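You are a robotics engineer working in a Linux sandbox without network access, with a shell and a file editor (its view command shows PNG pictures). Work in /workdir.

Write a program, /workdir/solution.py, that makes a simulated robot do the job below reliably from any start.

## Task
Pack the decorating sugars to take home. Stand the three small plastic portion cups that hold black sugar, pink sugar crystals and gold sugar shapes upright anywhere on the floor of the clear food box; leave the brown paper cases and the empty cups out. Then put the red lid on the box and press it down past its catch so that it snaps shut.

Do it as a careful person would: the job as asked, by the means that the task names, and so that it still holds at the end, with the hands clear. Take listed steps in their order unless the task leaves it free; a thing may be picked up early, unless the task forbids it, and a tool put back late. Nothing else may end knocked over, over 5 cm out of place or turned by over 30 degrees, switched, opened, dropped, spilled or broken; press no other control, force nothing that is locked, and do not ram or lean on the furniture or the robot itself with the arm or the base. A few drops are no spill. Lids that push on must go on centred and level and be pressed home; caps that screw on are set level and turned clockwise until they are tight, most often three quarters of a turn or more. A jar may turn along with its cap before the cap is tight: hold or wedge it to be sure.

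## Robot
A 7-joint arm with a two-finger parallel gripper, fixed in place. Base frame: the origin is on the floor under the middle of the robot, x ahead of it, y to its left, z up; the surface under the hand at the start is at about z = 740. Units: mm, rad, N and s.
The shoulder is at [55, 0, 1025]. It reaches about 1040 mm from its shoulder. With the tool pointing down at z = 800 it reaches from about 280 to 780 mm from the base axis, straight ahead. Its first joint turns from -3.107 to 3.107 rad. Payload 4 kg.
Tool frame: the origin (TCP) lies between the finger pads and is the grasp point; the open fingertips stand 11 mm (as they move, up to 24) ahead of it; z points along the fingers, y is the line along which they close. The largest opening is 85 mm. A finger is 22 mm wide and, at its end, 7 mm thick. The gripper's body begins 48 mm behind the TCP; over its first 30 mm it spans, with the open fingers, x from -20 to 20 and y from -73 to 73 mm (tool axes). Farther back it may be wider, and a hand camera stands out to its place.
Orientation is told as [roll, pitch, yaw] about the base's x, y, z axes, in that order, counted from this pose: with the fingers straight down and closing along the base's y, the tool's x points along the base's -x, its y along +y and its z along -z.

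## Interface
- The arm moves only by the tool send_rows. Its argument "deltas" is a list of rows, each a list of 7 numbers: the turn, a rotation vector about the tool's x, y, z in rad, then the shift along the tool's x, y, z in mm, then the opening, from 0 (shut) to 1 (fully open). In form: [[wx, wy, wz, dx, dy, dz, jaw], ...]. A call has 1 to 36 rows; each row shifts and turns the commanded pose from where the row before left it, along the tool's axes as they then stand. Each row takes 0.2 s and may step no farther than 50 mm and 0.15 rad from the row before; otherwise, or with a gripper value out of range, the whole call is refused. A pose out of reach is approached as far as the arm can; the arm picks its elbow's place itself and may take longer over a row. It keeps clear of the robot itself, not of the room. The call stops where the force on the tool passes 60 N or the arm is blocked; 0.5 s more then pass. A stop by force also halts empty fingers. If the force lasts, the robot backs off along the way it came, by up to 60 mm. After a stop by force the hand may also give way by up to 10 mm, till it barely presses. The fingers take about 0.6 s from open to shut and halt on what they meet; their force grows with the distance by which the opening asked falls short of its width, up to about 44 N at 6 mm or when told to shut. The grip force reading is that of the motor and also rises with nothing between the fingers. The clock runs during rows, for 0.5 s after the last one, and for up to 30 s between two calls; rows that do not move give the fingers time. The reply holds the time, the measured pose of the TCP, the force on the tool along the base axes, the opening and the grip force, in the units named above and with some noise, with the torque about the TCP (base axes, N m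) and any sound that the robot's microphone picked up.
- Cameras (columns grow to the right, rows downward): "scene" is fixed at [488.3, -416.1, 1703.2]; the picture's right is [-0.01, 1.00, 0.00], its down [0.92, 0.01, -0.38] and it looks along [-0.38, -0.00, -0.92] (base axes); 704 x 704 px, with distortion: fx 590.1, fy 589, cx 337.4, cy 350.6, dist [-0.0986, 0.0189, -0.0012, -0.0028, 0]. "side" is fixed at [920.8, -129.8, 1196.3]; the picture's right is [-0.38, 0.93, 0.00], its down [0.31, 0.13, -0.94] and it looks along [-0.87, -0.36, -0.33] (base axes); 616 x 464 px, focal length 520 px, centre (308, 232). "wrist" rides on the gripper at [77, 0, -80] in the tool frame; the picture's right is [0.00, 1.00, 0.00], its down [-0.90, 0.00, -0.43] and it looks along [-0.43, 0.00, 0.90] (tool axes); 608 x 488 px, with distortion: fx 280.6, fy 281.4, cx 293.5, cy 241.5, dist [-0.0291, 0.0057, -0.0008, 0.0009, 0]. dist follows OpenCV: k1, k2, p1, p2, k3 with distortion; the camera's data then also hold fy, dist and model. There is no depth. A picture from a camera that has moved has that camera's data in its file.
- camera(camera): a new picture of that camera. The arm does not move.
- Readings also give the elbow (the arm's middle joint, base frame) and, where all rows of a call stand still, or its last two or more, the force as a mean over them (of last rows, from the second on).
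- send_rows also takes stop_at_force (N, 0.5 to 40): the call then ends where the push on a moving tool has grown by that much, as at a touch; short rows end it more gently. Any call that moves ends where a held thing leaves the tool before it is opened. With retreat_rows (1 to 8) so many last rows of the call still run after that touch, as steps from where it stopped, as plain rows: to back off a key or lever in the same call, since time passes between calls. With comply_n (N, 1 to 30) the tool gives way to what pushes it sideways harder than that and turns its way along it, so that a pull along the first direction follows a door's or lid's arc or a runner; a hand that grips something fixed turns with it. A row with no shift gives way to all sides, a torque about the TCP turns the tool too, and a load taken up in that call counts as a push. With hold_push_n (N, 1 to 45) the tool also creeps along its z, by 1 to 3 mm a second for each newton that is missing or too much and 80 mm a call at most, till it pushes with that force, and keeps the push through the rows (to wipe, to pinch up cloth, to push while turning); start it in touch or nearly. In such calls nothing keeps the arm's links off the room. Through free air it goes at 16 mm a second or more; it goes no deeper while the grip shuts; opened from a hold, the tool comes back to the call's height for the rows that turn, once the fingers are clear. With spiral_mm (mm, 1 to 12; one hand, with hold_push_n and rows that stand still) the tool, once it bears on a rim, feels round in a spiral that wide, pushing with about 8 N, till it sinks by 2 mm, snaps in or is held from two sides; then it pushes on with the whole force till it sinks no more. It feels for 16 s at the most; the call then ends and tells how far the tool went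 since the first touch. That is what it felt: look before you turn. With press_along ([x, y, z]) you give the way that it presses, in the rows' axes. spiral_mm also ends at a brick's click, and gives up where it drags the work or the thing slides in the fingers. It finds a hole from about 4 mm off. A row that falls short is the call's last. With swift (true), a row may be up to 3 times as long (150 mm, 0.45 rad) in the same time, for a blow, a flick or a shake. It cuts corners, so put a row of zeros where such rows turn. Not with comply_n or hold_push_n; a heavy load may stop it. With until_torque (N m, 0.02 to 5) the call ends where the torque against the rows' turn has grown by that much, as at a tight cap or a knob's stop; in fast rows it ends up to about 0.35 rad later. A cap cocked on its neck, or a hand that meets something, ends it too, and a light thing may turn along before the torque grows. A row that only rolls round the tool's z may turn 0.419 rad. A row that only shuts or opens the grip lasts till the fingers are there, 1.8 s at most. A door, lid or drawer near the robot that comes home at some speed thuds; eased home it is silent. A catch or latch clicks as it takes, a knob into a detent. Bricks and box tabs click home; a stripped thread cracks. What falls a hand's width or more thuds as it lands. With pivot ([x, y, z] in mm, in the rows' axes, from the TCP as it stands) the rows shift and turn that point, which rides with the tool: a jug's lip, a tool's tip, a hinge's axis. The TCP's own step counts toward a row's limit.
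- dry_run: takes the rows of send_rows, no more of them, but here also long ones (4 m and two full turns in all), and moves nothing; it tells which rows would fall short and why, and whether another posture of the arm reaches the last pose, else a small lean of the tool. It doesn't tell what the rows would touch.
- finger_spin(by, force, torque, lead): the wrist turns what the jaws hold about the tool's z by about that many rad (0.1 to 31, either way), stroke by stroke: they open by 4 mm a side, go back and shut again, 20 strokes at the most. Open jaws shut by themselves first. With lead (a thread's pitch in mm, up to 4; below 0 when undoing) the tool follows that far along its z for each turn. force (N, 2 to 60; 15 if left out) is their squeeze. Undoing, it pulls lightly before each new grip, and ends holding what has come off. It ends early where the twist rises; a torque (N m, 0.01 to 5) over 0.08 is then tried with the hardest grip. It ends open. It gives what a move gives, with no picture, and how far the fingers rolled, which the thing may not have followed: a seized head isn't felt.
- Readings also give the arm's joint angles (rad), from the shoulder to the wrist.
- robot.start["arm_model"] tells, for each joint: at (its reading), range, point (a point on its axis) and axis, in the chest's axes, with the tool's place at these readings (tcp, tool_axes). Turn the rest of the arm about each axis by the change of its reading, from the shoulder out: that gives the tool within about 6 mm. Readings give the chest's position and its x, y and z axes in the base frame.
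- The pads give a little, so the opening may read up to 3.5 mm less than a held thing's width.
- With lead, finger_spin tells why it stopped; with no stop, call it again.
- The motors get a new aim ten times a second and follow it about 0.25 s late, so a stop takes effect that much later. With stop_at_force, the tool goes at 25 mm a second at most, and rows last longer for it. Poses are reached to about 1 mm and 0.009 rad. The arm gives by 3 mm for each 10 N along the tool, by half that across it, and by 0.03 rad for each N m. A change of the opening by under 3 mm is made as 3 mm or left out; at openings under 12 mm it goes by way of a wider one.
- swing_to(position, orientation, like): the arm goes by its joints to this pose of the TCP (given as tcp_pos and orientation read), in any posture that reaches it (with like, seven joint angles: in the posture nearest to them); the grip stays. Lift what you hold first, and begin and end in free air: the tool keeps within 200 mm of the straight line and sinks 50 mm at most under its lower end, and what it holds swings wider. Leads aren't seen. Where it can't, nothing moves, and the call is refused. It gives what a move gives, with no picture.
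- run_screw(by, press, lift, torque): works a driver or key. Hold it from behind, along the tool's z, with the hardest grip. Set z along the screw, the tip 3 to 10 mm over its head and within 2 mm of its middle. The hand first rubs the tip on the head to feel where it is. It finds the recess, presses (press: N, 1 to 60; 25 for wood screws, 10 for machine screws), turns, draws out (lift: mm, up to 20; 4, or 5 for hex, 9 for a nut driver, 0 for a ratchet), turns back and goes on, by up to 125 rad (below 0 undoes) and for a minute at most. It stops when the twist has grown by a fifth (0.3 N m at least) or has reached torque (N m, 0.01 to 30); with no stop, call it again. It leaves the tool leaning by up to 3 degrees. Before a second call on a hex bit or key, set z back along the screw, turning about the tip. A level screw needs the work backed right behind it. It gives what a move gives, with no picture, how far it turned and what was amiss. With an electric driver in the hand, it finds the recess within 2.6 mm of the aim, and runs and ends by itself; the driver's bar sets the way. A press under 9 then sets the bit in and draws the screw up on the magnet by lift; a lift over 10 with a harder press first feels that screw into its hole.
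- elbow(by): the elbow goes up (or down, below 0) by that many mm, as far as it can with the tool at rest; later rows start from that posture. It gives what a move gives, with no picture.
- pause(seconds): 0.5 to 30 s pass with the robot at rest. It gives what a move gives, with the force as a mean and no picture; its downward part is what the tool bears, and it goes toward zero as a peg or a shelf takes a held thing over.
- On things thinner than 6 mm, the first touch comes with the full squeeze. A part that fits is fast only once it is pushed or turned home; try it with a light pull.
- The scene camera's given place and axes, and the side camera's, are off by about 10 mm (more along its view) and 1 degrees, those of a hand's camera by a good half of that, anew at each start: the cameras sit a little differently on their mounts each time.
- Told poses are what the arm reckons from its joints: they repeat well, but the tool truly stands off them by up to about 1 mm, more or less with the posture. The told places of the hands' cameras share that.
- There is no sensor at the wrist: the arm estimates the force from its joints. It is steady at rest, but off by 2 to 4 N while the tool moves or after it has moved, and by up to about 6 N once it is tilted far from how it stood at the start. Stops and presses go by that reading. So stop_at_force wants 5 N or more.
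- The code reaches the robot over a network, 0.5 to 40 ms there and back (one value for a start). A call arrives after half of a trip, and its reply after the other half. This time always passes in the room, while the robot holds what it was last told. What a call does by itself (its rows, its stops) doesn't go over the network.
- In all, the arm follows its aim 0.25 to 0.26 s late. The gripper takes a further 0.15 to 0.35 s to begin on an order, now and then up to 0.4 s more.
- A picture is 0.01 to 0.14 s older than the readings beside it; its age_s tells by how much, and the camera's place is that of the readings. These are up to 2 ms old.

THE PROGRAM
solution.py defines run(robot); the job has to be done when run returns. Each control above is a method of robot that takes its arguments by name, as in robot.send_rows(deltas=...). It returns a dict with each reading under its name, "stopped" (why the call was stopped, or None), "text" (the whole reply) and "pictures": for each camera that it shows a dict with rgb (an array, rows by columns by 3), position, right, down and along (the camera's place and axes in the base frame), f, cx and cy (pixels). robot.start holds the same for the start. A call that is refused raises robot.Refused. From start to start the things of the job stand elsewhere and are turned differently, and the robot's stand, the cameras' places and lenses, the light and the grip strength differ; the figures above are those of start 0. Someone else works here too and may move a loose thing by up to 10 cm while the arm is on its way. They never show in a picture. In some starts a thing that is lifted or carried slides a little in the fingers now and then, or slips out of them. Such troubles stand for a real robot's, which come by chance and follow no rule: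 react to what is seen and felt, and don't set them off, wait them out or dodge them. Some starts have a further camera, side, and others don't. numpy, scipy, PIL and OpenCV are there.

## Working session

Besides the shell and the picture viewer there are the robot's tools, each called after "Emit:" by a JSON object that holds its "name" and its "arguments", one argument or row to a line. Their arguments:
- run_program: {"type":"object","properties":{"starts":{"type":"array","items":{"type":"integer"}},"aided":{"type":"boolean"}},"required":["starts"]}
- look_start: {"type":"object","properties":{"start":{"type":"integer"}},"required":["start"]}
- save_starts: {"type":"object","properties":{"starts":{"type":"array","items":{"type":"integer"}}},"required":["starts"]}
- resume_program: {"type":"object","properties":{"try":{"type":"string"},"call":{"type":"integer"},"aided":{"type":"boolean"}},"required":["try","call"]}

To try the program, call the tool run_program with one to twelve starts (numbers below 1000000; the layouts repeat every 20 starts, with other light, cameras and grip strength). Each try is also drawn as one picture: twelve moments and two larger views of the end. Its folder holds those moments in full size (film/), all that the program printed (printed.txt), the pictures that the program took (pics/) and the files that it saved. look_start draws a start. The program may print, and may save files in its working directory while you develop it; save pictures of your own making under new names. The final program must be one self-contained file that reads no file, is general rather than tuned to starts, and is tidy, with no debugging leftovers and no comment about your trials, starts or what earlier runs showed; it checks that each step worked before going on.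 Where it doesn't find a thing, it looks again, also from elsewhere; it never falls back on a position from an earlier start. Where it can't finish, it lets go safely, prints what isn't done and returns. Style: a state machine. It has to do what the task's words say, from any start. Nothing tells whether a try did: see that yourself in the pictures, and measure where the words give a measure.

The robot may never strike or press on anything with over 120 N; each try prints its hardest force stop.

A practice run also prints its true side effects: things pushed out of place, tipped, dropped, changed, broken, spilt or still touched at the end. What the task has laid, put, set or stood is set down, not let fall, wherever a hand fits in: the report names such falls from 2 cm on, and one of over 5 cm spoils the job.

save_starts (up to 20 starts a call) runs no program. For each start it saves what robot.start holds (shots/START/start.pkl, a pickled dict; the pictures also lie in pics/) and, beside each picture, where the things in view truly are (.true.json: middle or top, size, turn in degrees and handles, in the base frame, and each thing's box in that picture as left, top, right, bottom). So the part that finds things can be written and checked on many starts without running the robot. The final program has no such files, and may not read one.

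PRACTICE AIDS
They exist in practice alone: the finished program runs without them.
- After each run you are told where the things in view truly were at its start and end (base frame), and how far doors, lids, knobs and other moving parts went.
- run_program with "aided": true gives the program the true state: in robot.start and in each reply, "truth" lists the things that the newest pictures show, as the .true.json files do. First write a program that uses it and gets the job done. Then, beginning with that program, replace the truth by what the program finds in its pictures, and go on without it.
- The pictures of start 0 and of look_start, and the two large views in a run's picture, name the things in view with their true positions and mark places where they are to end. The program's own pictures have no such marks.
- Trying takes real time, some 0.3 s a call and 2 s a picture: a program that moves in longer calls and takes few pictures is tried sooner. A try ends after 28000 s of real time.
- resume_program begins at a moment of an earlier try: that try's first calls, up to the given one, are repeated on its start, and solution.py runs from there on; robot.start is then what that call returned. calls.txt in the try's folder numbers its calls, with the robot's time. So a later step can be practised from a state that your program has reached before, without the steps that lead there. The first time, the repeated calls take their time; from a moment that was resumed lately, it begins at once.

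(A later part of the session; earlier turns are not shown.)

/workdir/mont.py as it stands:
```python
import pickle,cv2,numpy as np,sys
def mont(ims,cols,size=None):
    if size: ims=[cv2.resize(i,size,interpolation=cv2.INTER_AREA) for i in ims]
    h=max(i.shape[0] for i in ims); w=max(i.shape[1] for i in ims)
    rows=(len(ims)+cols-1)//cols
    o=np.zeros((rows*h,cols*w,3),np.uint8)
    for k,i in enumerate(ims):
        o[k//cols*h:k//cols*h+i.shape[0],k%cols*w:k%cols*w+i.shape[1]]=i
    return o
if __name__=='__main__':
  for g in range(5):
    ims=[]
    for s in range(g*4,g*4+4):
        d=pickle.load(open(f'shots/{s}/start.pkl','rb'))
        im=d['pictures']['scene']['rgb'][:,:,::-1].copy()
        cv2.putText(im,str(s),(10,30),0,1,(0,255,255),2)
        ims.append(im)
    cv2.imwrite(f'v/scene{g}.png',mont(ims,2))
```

View /workdir/v/scene0.png

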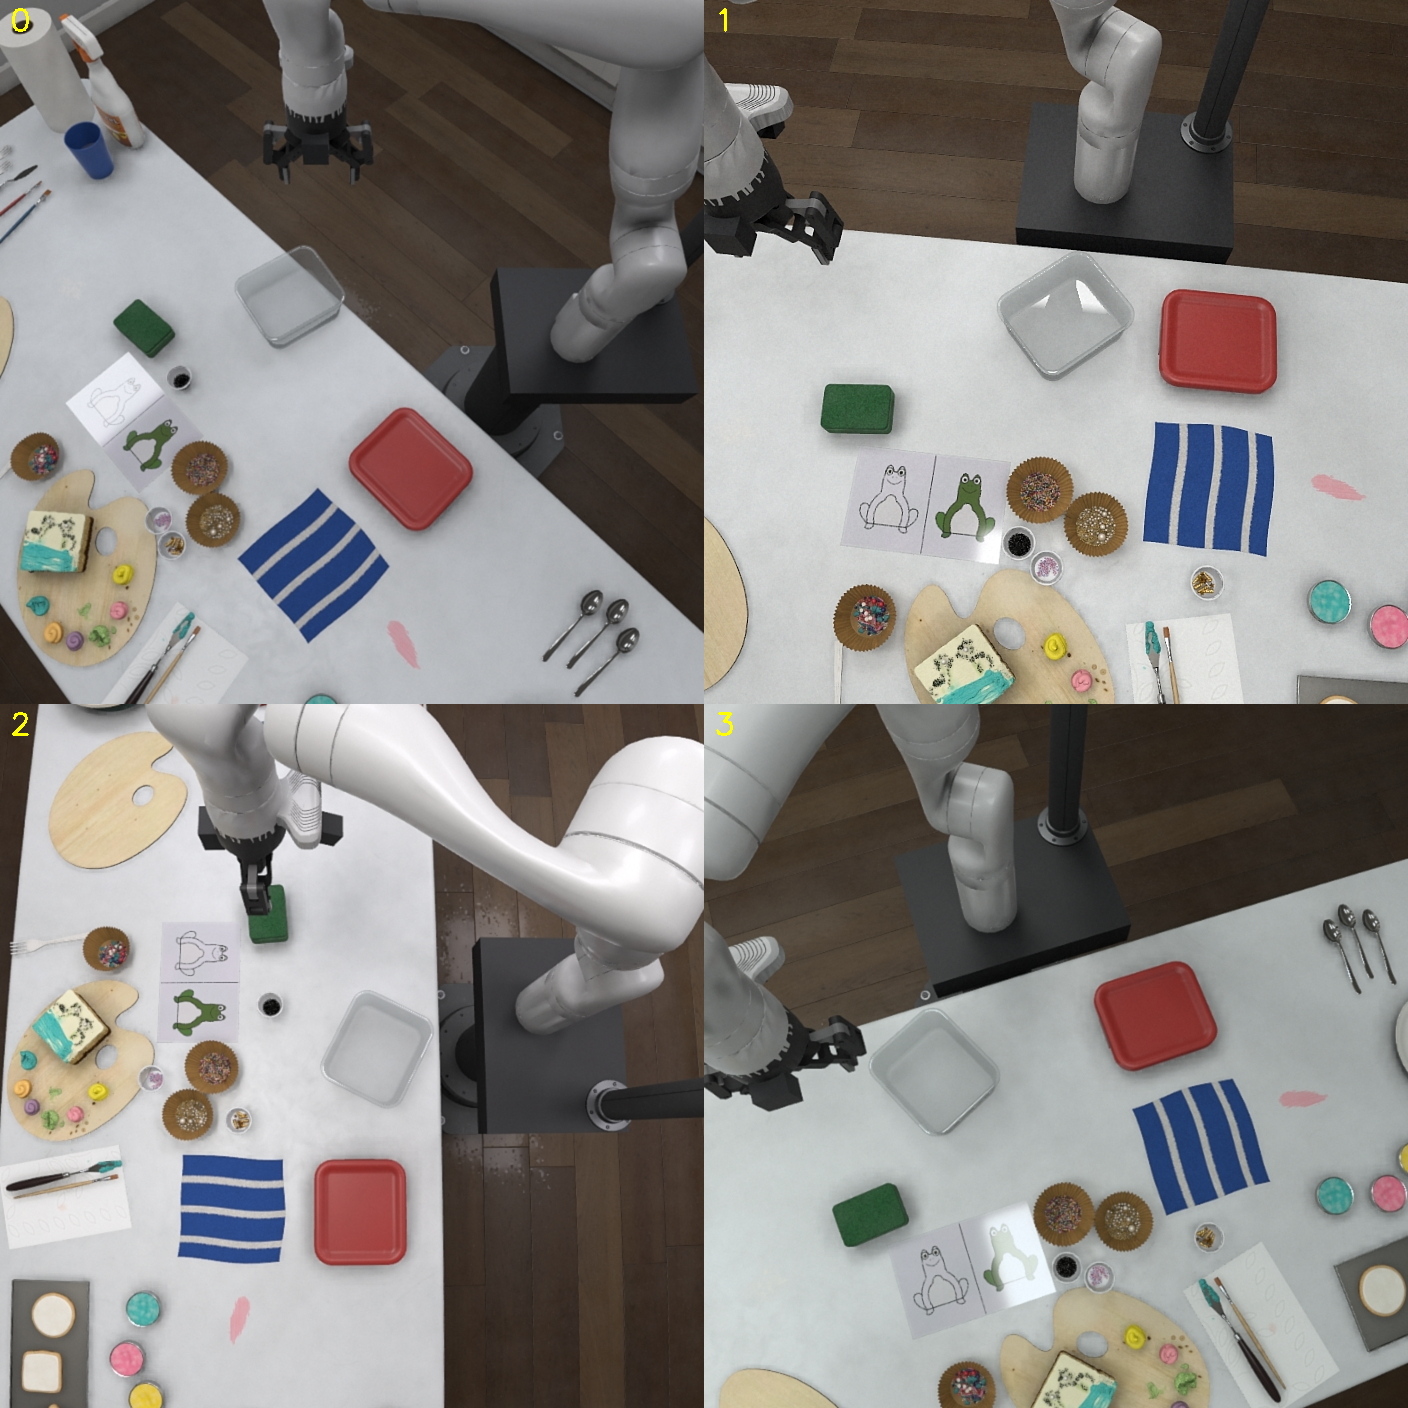

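View /workdir/v/scene1.png

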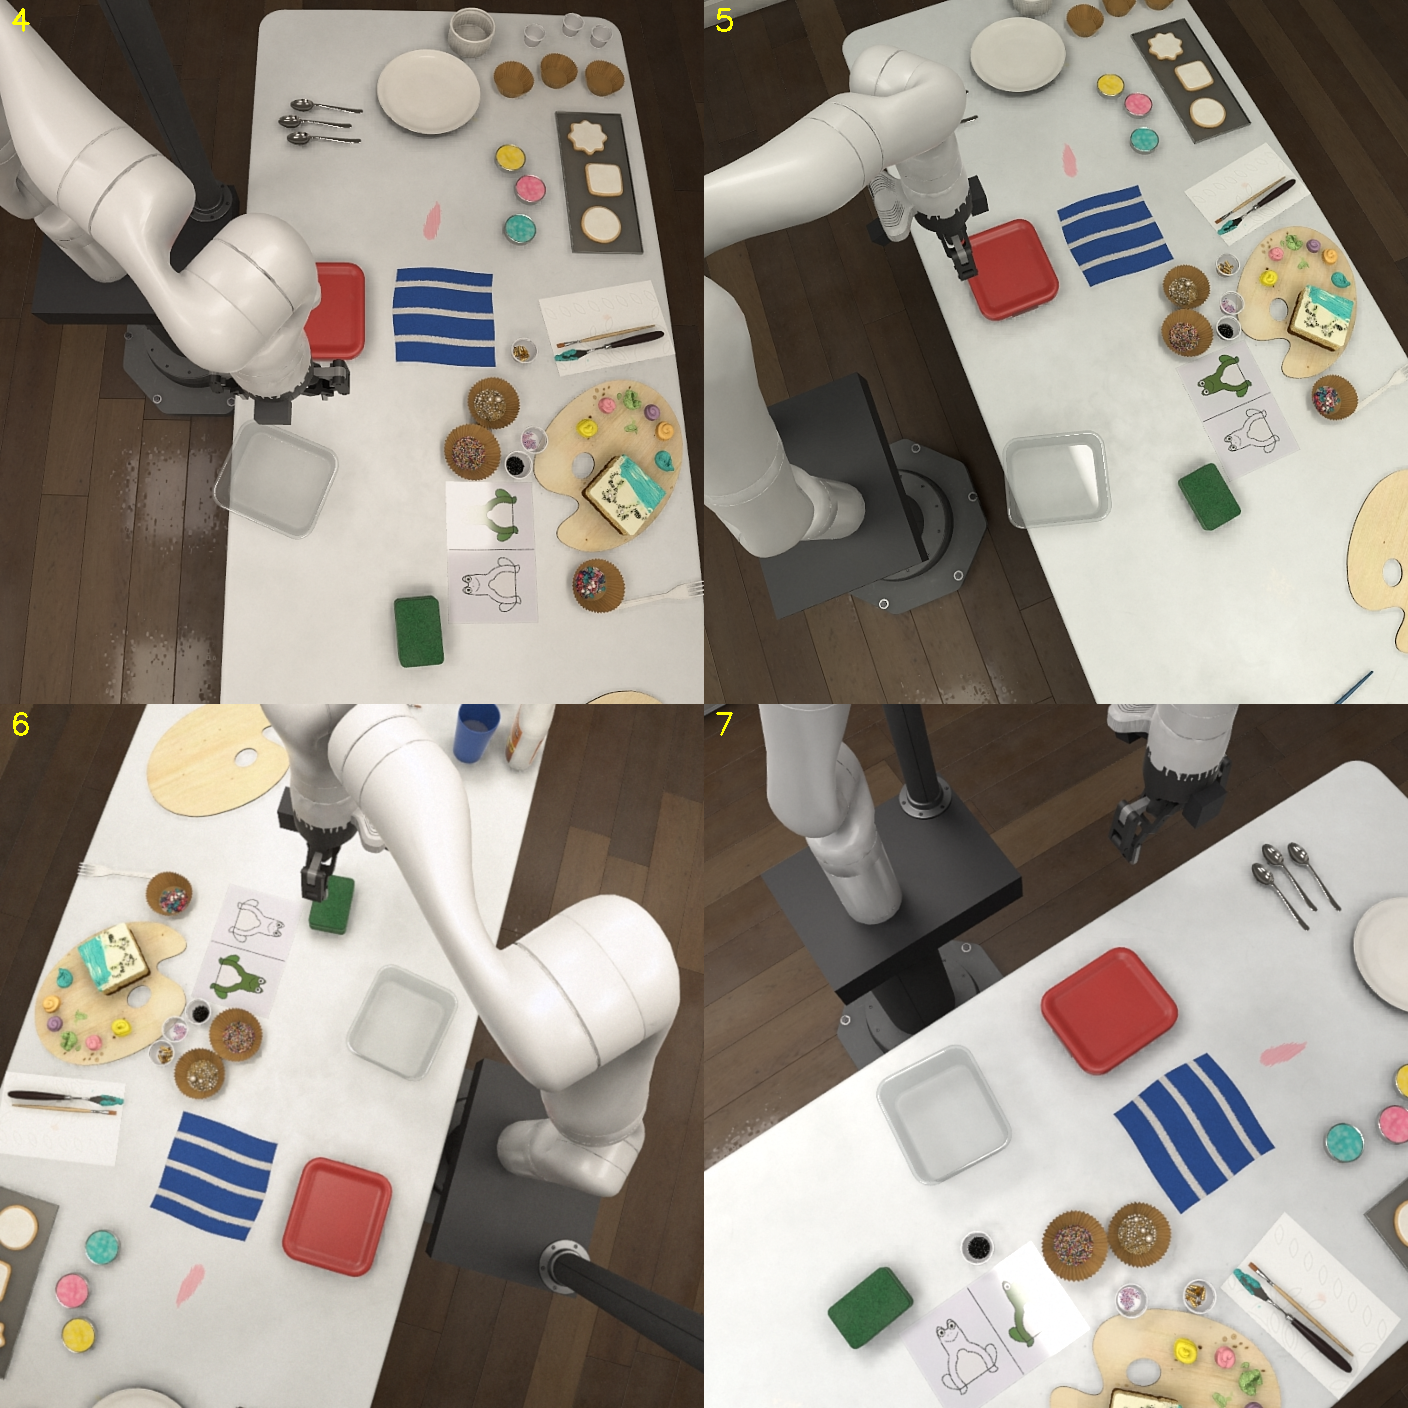

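View /workdir/v/scene2.png

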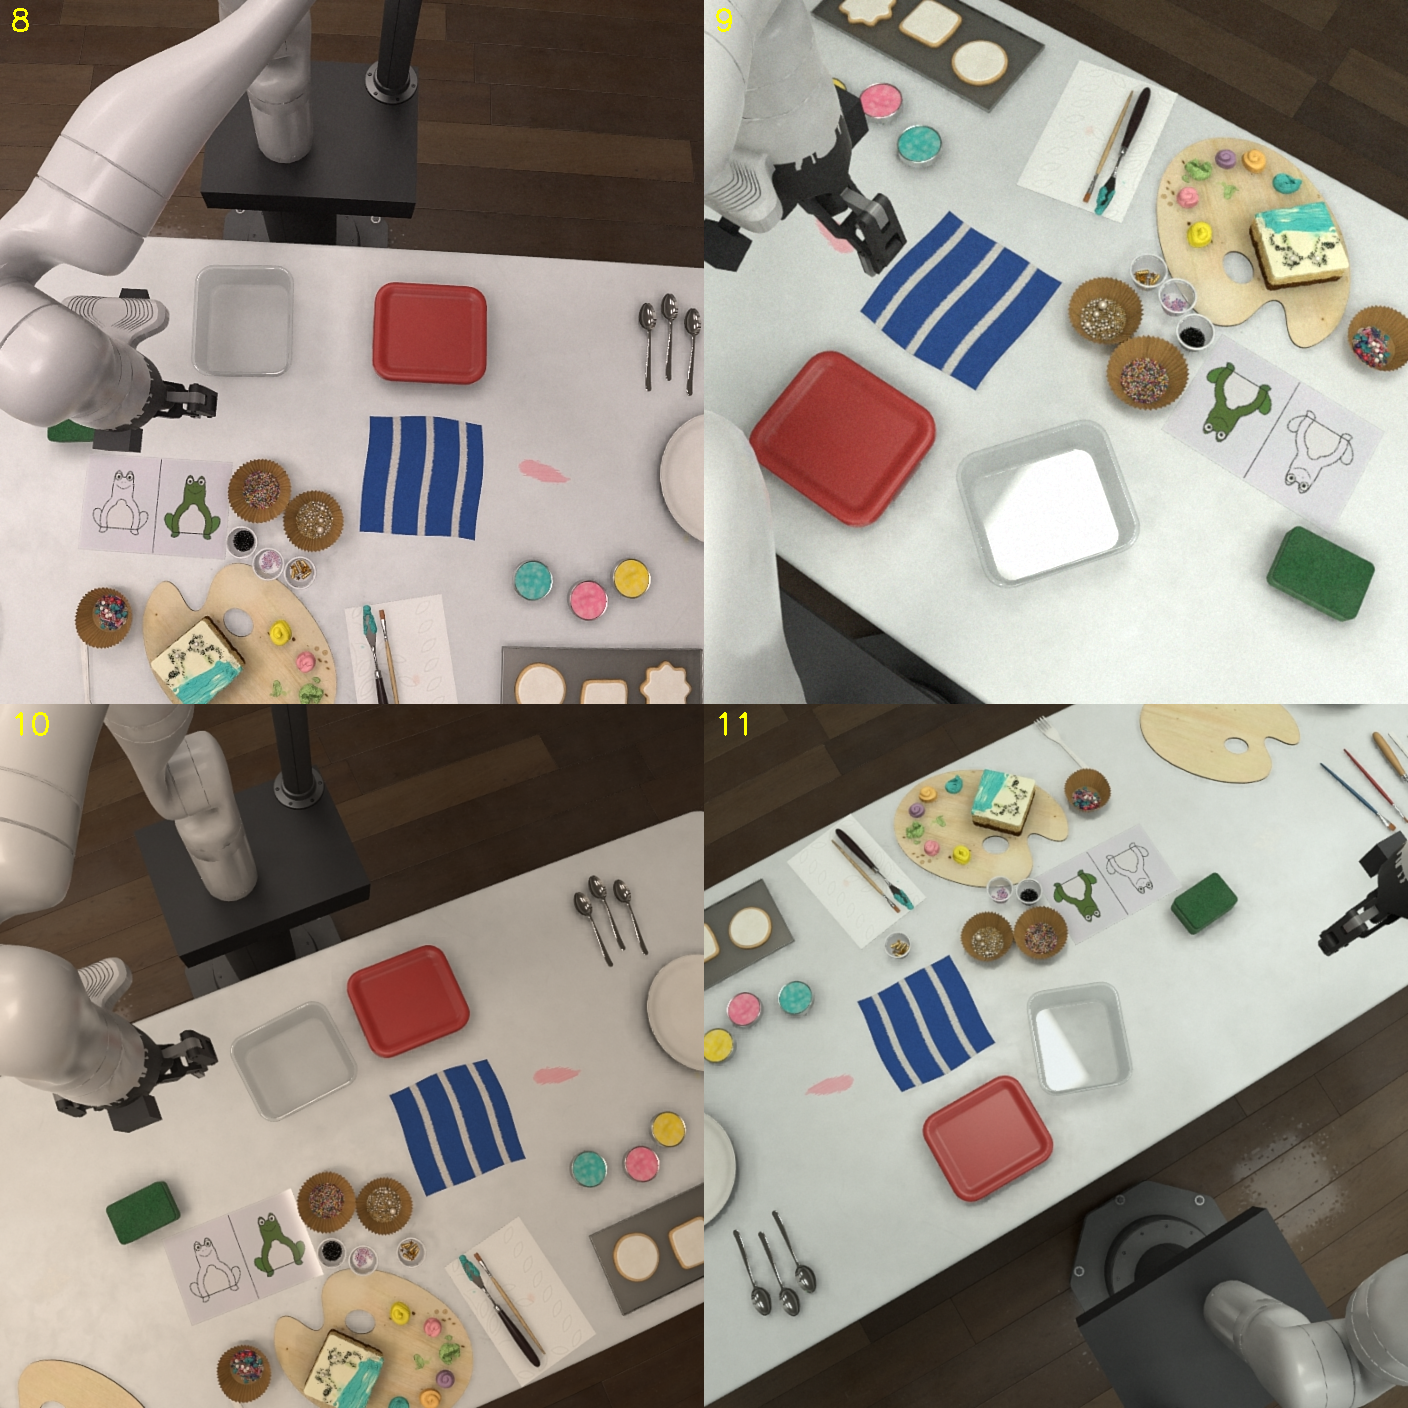

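View /workdir/v/scene3.png

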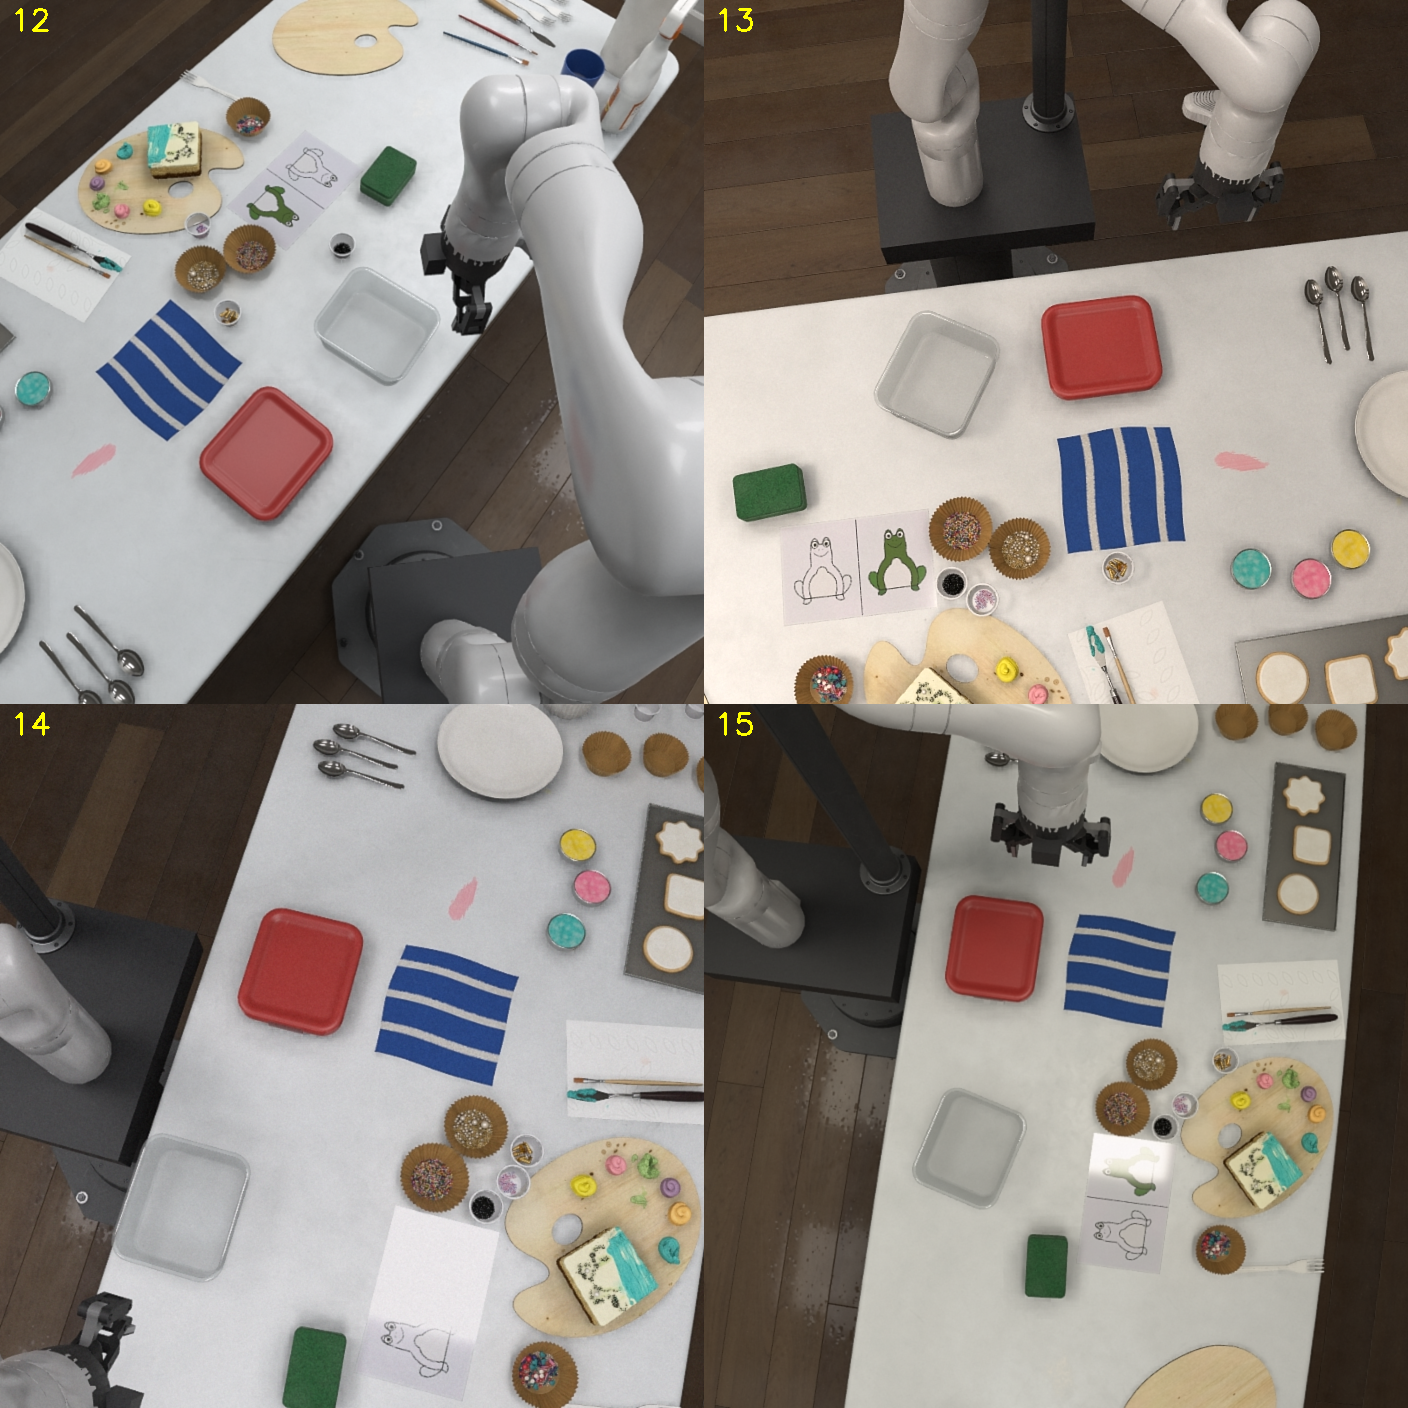

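View /workdir/v/scene4.png

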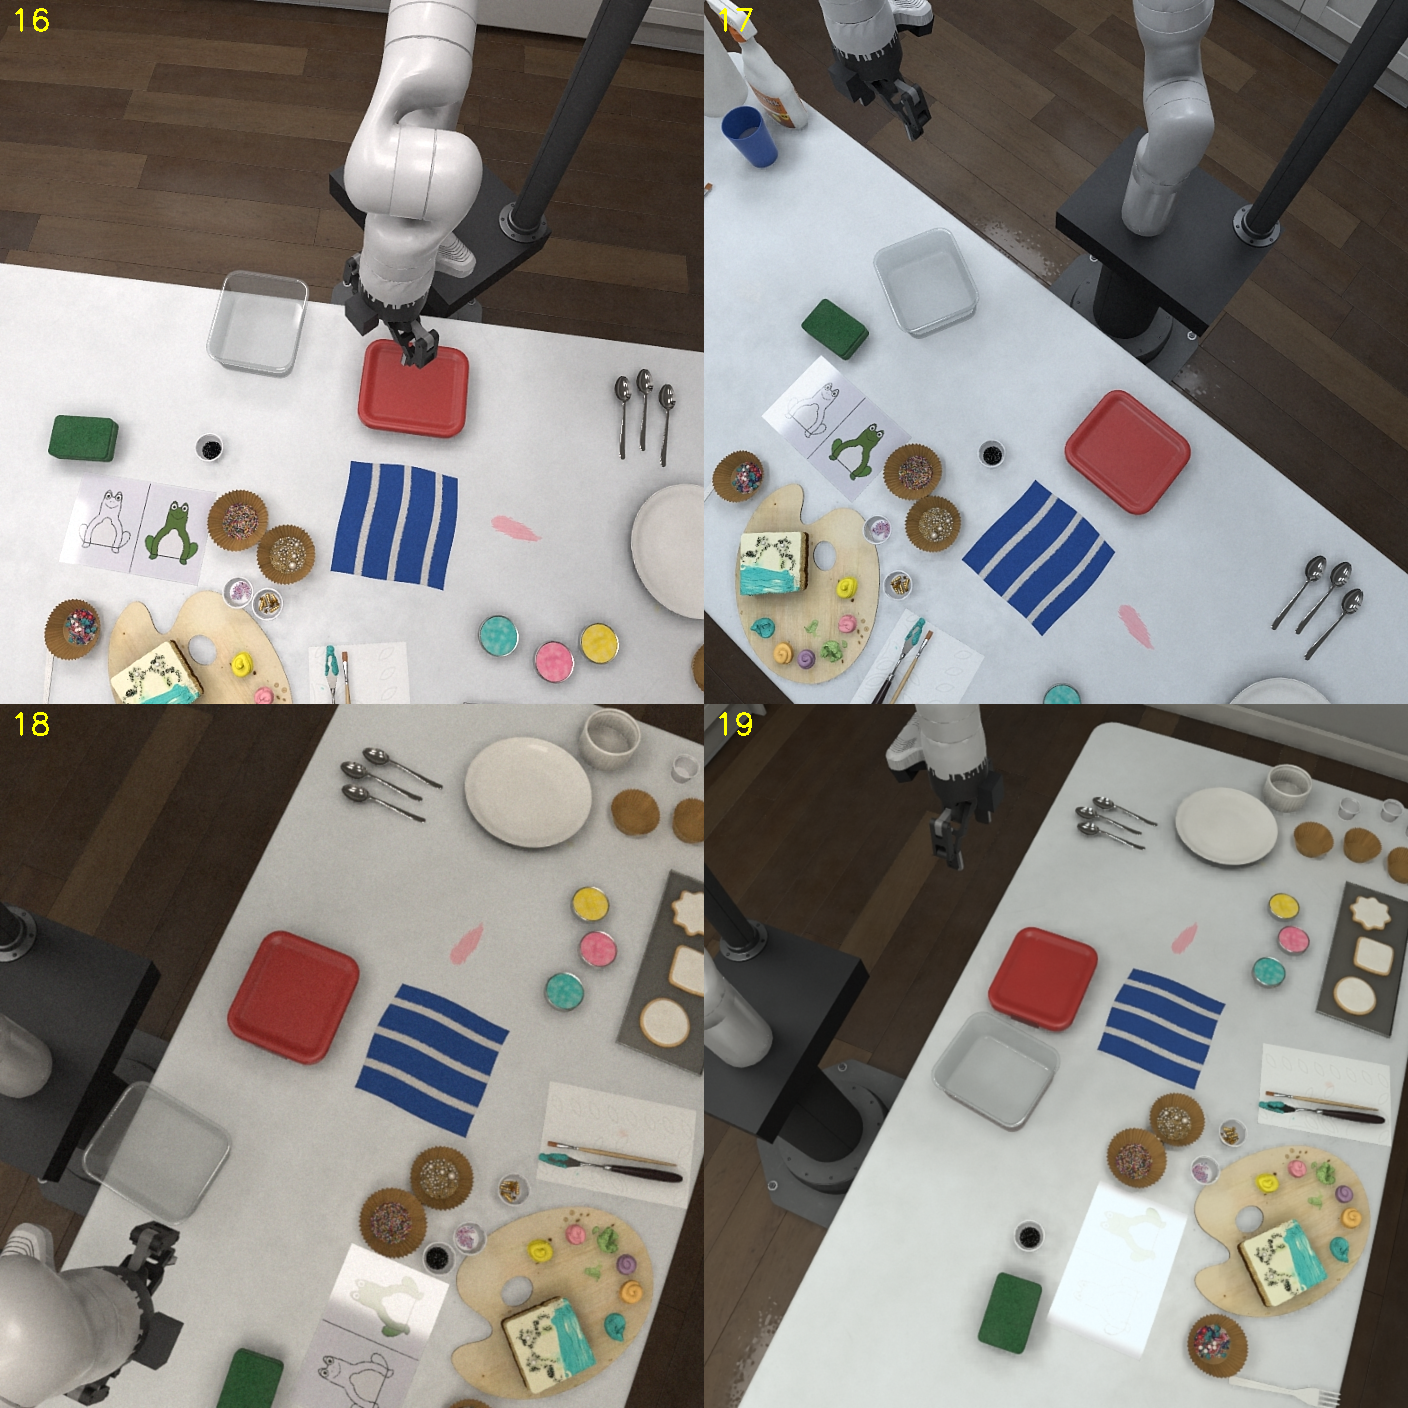

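```bash
cd /workdir && cat > a.py <<'E'
import pickle,cv2,numpy as np
from mont import mont
def proj(c,P):
    d=np.array(P,float)-c['position']
    x,y,z=d@c['right'],d@c['down'],d@c['along']
    return c['f']*x/z+c['cx'],c['f']*y/z+c['cy']
ims=[]
for s in range(20):
    d=pickle.load(open(f'shots/{s}/start.pkl','rb'))
    c=d['pictures']['side']
    im=c['rgb'][:,:,::-1].copy()
    r=im.astype(int)
    m=((r[...,2]>1.8*r[...,1])&(r[...,2]>1.8*r[...,0])&(r[...,2]>60)).astype(np.uint8)
    n,l,st,ce=cv2.connectedComponentsWithStats(m)
    if n<2: continue
    k=1+np.argmax(st[1:,4])
    cx,cy=ce[k]
    cr=cv2.getRectSubPix(im,(180,120),(float(cx),float(cy)))
    cr=cv2.resize(cr,None,fx=2.2,fy=2.2,interpolation=cv2.INTER_CUBIC)
    cv2.putText(cr,str(s),(10,30),0,1,(0,255,255),2)
    ims.append(cr)
cv2.imwrite('v/a.png',mont(ims,4))
E
python3 a.py
```

```text
(no output)
```

View /workdir/v/a.png

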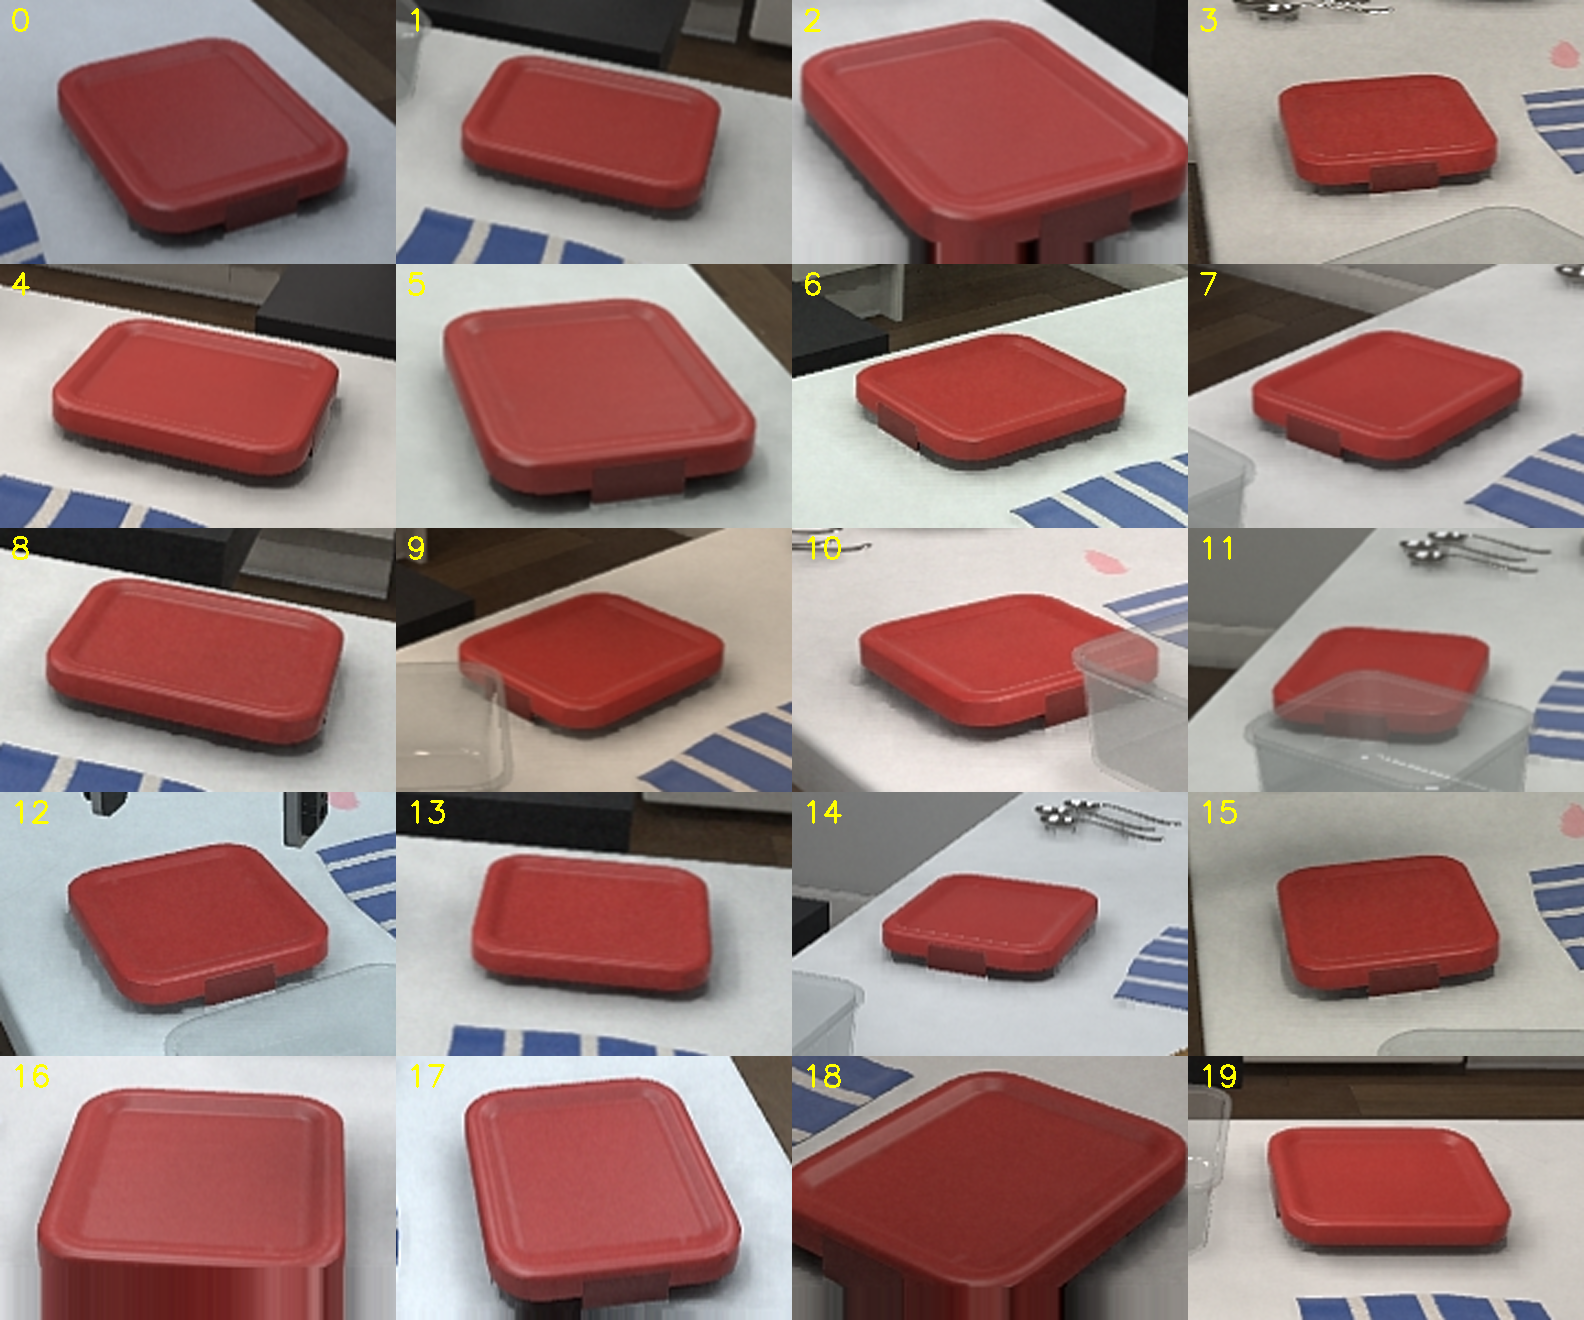

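```bash
cd /workdir && mkdir -p dev && cat > dev/base.py <<'E'
import numpy as np, cv2, pickle
from scipy.spatial.transform import Rotation as Rot
np.set_printoptions(precision=2, suppress=True, linewidth=160)
R0 = np.diag([-1., 1., -1.])
def rot(v): return Rot.from_rotvec(v).as_matrix()
def Rz(a): return rot([0,0,a])
def tool(yaw, tilt=0., side=0.):
    """yaw about z; tilt>0: fingers point outward (along yaw direction)"""
    return Rz(yaw) @ rot([0,-tilt,0]) @ rot([side,0,0]) @ R0
def pose_of(r):
    return np.array(r['tcp_pos'],float), Rot.from_euler('xyz', r['orientation']).as_matrix() @ R0
class Arm:
    def __init__(s, robot):
        s.robot=robot; s.last=robot.start; s.p,s.R=pose_of(robot.start); s.jaw=min(1,robot.start['opening']/85); s.log=[]
    def show(s,tag=''):
        r=s.last; p,R=pose_of(r)
        print(tag,'t',r['clock'],'p',p,'dp',p-s.p,'dR',1000*Rot.from_matrix(R@s.R.T).as_rotvec(),'F',r['force'],'op',r['opening'],'ff',r['finger_force'],'stop',r['stopped'], [ (k,r[k]) for k in r if 'sound' in k])
    def send(s, rows, **kw):
        for i in range(0,len(rows),36):
            s.last=s.robot.send_rows(deltas=[[float(x) for x in r] for r in rows[i:i+36]], **kw)
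            if s.last['stopped']: break
        return s.last
    def move(s,p=None,R=None,jaw=None,step=40,turn=0.12,hold=0,**kw):
        p=s.p if p is None else np.array(p,float); R=s.R if R is None else R
        if jaw is not None: s.jaw=jaw/85
        w=Rot.from_matrix(s.R.T@R).as_rotvec()
        n=max(1,int(np.ceil(max(np.linalg.norm(p-s.p)/step,np.linalg.norm(w)/turn))))
        rows=[];Rc=s.R
        for i in range(n):
            rows.append([*(w/n),*(Rc.T@(p-s.p)/n),s.jaw]); Rc=Rc@rot(w/n)
        rows+=[[0]*6+[s.jaw]]*hold
        r=s.send(rows,**kw)
        s.p,s.R=p,R
        if r['stopped']: s.p,s.R=pose_of(r)
        return r
    def snap(s,cam='wrist',tag=''):
        r=s.robot.camera(camera=cam); s.log.append((tag,cam,r)); return r
    def save(s,name='log.pkl'):
        pickle.dump(s.log,open(name,'wb'))
E
cat > dev/e1.py <<'E'
def run(robot):
    a=Arm(robot)
    print(robot.start.keys())
    lid=np.array([380.,240,767]); box=np.array([386.,-34,808])
    r=a.move([450,100,1000],tool(0)); a.show('m'); print(r['text']); print(r.keys(), r['pictures'].keys())
    r=a.snap(tag='over'); print(r['text']); print(r.keys())
    a.move([420,240,900],tool(0)); a.show('m'); a.snap(tag='lid')
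    a.move([400,240,820],tool(0)); a.show('m'); a.snap(tag='lid')
    a.move([440,240,820],tool(0),jaw=0); a.show('m'); a.snap(tag='lid')
    # probe
    for x,y in [(380,240),(380+55,240),(380+70,240),(380+120,240+130)]:
        a.move([x,y,810],tool(np.pi/2 ) ); a.show('m')
        r=a.move([x,y,750],stop_at_force=5,step=3); a.show('touch'); print(r['text'])
        a.move(hold=2); a.show('hold')
        a.move([x,y,820]); a.show('up')
    a.move([420,100,950],tool(0),jaw=85)
    a.move([420,-34,920],tool(0)); a.show('m'); a.snap(tag='box')
    a.move([400,-34,860],tool(0)); a.show('m'); a.snap(tag='box')
    a.move([720,20,900],tool(0)); a.show('m'); a.snap(tag='cups')
    a.move([720,20,820],tool(0)); a.show('m'); a.snap(tag='cups')
    a.snap('scene'); a.snap('side')
    a.save()
E
cat dev/base.py dev/e1.py > solution.py
```

```text
(no output)
```

Emit:
{"name": "run_program", "arguments": {
  "starts": [8],
  "aided": true
}}

```text
start 8: the program ran to its end; ended at 41 s after 35 calls; force stops 0; side effects: none; picture: runs/002_start8/film.png
truly, at the start (base frame, mm): portion cup of black sugar middle [697.0, -17.0, 755.0], turned 90.0 degrees; box top [386.0, -34.0, 744.0], turned -177.0 degrees; portion cup of pink sugar crystals middle [725.0, 23.0, 755.0], turned 90.0 degrees; portion cup of gold sugar shapes middle [734.0, 67.0, 755.0], turned 90.0 degrees; take-home box middle [386.0, -34.0, 774.0], turned -177.0 degrees; baking case of rainbow sprinkles middle [624.0, 3.0, 755.0], turned 90.0 degrees; frog pattern card middle [655.0, -150.0, 740.0], its own corners [[725.0, -258.0, 740.0], [726.0, -42.0, 740.0], [586.0, -42.0, 740.0], [585.0, -258.0, 740.0]], 100% lying open; table sponge middle [537.0, -265.0, 756.0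]; baking case of sugar pearls middle [662.0, 83.0, 755.0], turned 90.0 degrees; baking case of mixed sprinkles middle [812.0, -201.0, 755.0], turned 90.0 degrees; yellow icing dollop middle [822.0, 44.0, 749.0]; painted cake middle [867.0, -65.0, 760.0]; wiping cloth middle [592.0, 238.0, 741.0], its own corners [[676.0, 148.0, 742.0], [681.0, 317.0, 742.0], [513.0, 324.0, 741.0], [508.0, 155.0, 741.0]], 100% lying open; used wooden palette middle [858.0, -13.0, 742.0], turned 90.0 degrees; lid middle [380.0, 240.0, 758.0], turned 90.0 degrees
truly, at the end (base frame, mm): portion cup of black sugar middle [697.0, -17.0, 755.0], turned 90.0 degrees; box top [386.0, -34.0, 744.0], turned -177.0 degrees; portion cup of pink sugar crystals middle [725.0, 23.0, 755.0], turned 90.0 degrees; portion cup of gold sugar shapes middle [734.0, 67.0, 755.0], turned 90.0 degrees; take-home box middle [386.0, -34.0, 774.0], turned -177.0 degrees; baking case of sugar pearls middle [662.0, 83.0, 755.0], turned 90.0 degrees; baking case of rainbow sprinkles middle [624.0, 3.0, 755.0], turned 90.0 degrees; yellow icing dollop middle [822.0, 44.0, 749.0]; used wooden palette middle [858.0, -13.0, 742.0], turned 90.0 degrees; pink icing dollop middle [860.0, 82.0, 749.0]; painted cake middle [867.0, -65.0, 760.0]; frog pattern card middle [655.0, -150.0, 740.0], its own corners [[725.0, -258.0, 740.0], [726.0, -42.0, 740.0], [586.0, -42.0, 740.0], [585.0, -258.0, 740.0]], 100% lying open; green icing dollop middle [903.0, 90.0, 747.0]; purple icing dollop middle [937.0, 69.0, 749.0]; teal icing dollop middle [951.0, -11.0, 747.0]; orange icing dollop middle [955.0, 38.0, 749.0]
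w lies on the row's line, as far along as the tool got []
clock: 22.9
tcp_pos: [449.9, 240.0, 781.9]
orientation: [0.0, -0.002, 1.578]
force: [1.7, -0.9, 2.1]
moment: [0.07, 0.14, -0.09]
opening: 0.0
finger_force: 24.2
joint angles: [0.986, 0.791, 0.681, 1.826, -0.693, 0.778, -1.499]
elbow: [231.8, 248.0, 1317.9]
joints allow a turn about the tool's z of: [1.92, -6.109]
chest position: [-0.1, 0.0, 1024.7]
chest axes: [[1.0, 0.0, 0.0], [0.0, 1.0, 0.0], [0.0, 0.0, 1.0]]
stopped in row 11: the force on the tool changed by as much as was asked; the commanded pose now lies on the row's line, as far along as the tool got
hold t 24.0 p [449.9 240.  782. ] dp [0.  0.  0.1] dR [0. 0. 0.] F [1.5, -1.2, 1.9] op 0.0 ff 23.9 stop None []
up t 24.7 p [449.9 240.6 820.9] dp [-0.1  0.6  0.9] dR [ 2.01 -1.99 -0.01] F [0.7, -2.4, -2.1] op 0.0 ff 24.7 stop None []
m t 26.2 p [499.5 370.  809. ] dp [-0.5  0.  -1. ] dR [-5.  -0.   0.2] F [0.9, -2.0, -0.4] op 0.0 ff 24.2 stop None []
touch t 30.1 p [499.4 369.8 763.8] dp [0. 0. 0.] dR [0. 0. 0.] F [1.0, 0.4, 2.4] op 0.0 ff 24.2 stop stopped in row 17: the force on the tool changed by as much as was asked; the commanded pose now lies on the row's line, as far along as the tool got []
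clock: 30.1
tcp_pos: [499.4, 369.8, 763.8]
orientation: [0.0, 0.002, 1.571]
force: [1.0, 0.4, 2.4]
moment: [-0.06, 0.1, 0.03]
opening: 0.0
finger_force: 24.2
joint angles: [1.044, 1.005, 0.672, 1.372, -0.672, 0.998, -1.803]
elbow: [246.0, 305.0, 1247.0]
joints allow a turn about the tool's z of: [1.396, -5.934]
chest position: [-0.1, 0.0, 1024.7]
chest axes: [[1.0, 0.0, 0.0], [0.0, 1.0, 0.0], [0.0, 0.0, 1.0]]
stopped in row 17: the force on the tool changed by as much as was asked; the commanded pose now lies on the row's line, as far along as the tool got
hold t 31.3 p [499.5 369.9 763.8] dp [0.1 0.1 0. ] dR [0. 0. 0.] F [1.2, 0.4, 2.3] op 0.0 ff 24.2 stop None []
up t 32.2 p [500.1 369.9 820.1] dp [ 0.1 -0.1  0.1] dR [-2.   -2.    0.01] F [1.5, -2.0, -0.5] op 0.0 ff 24.6 stop None []
m t 36.8 p [418.5 -33.9 920.1] dp [-1.5  0.1  0.1] dR [ 2. -1.  0.] F [3.0, -1.2, -0.9] op 85.0 ff 0.0 stop None []
m t 37.9 p [398.7 -34.6 860.6] dp [-1.3 -0.6  0.6] dR [-4.   -4.   -2.01] F [2.7, 0.4, 1.1] op 85.0 ff 0.1 stop None []
m t 40.3 p [720.3  19.5 899.2] dp [ 0.3 -0.5 -0.8] dR [ 0.01  5.   -4.  ] F [1.6, -2.1, 0.6] op 85.0 ff 0.1 stop None []
m t 41.3 p [720.   19.4 820.2] dp [ 0.  -0.6  0.2] dR [ 4. -0. -2.] F [2.7, -1.4, 1.0] op 85.0 ff 0.0 stop None []
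```

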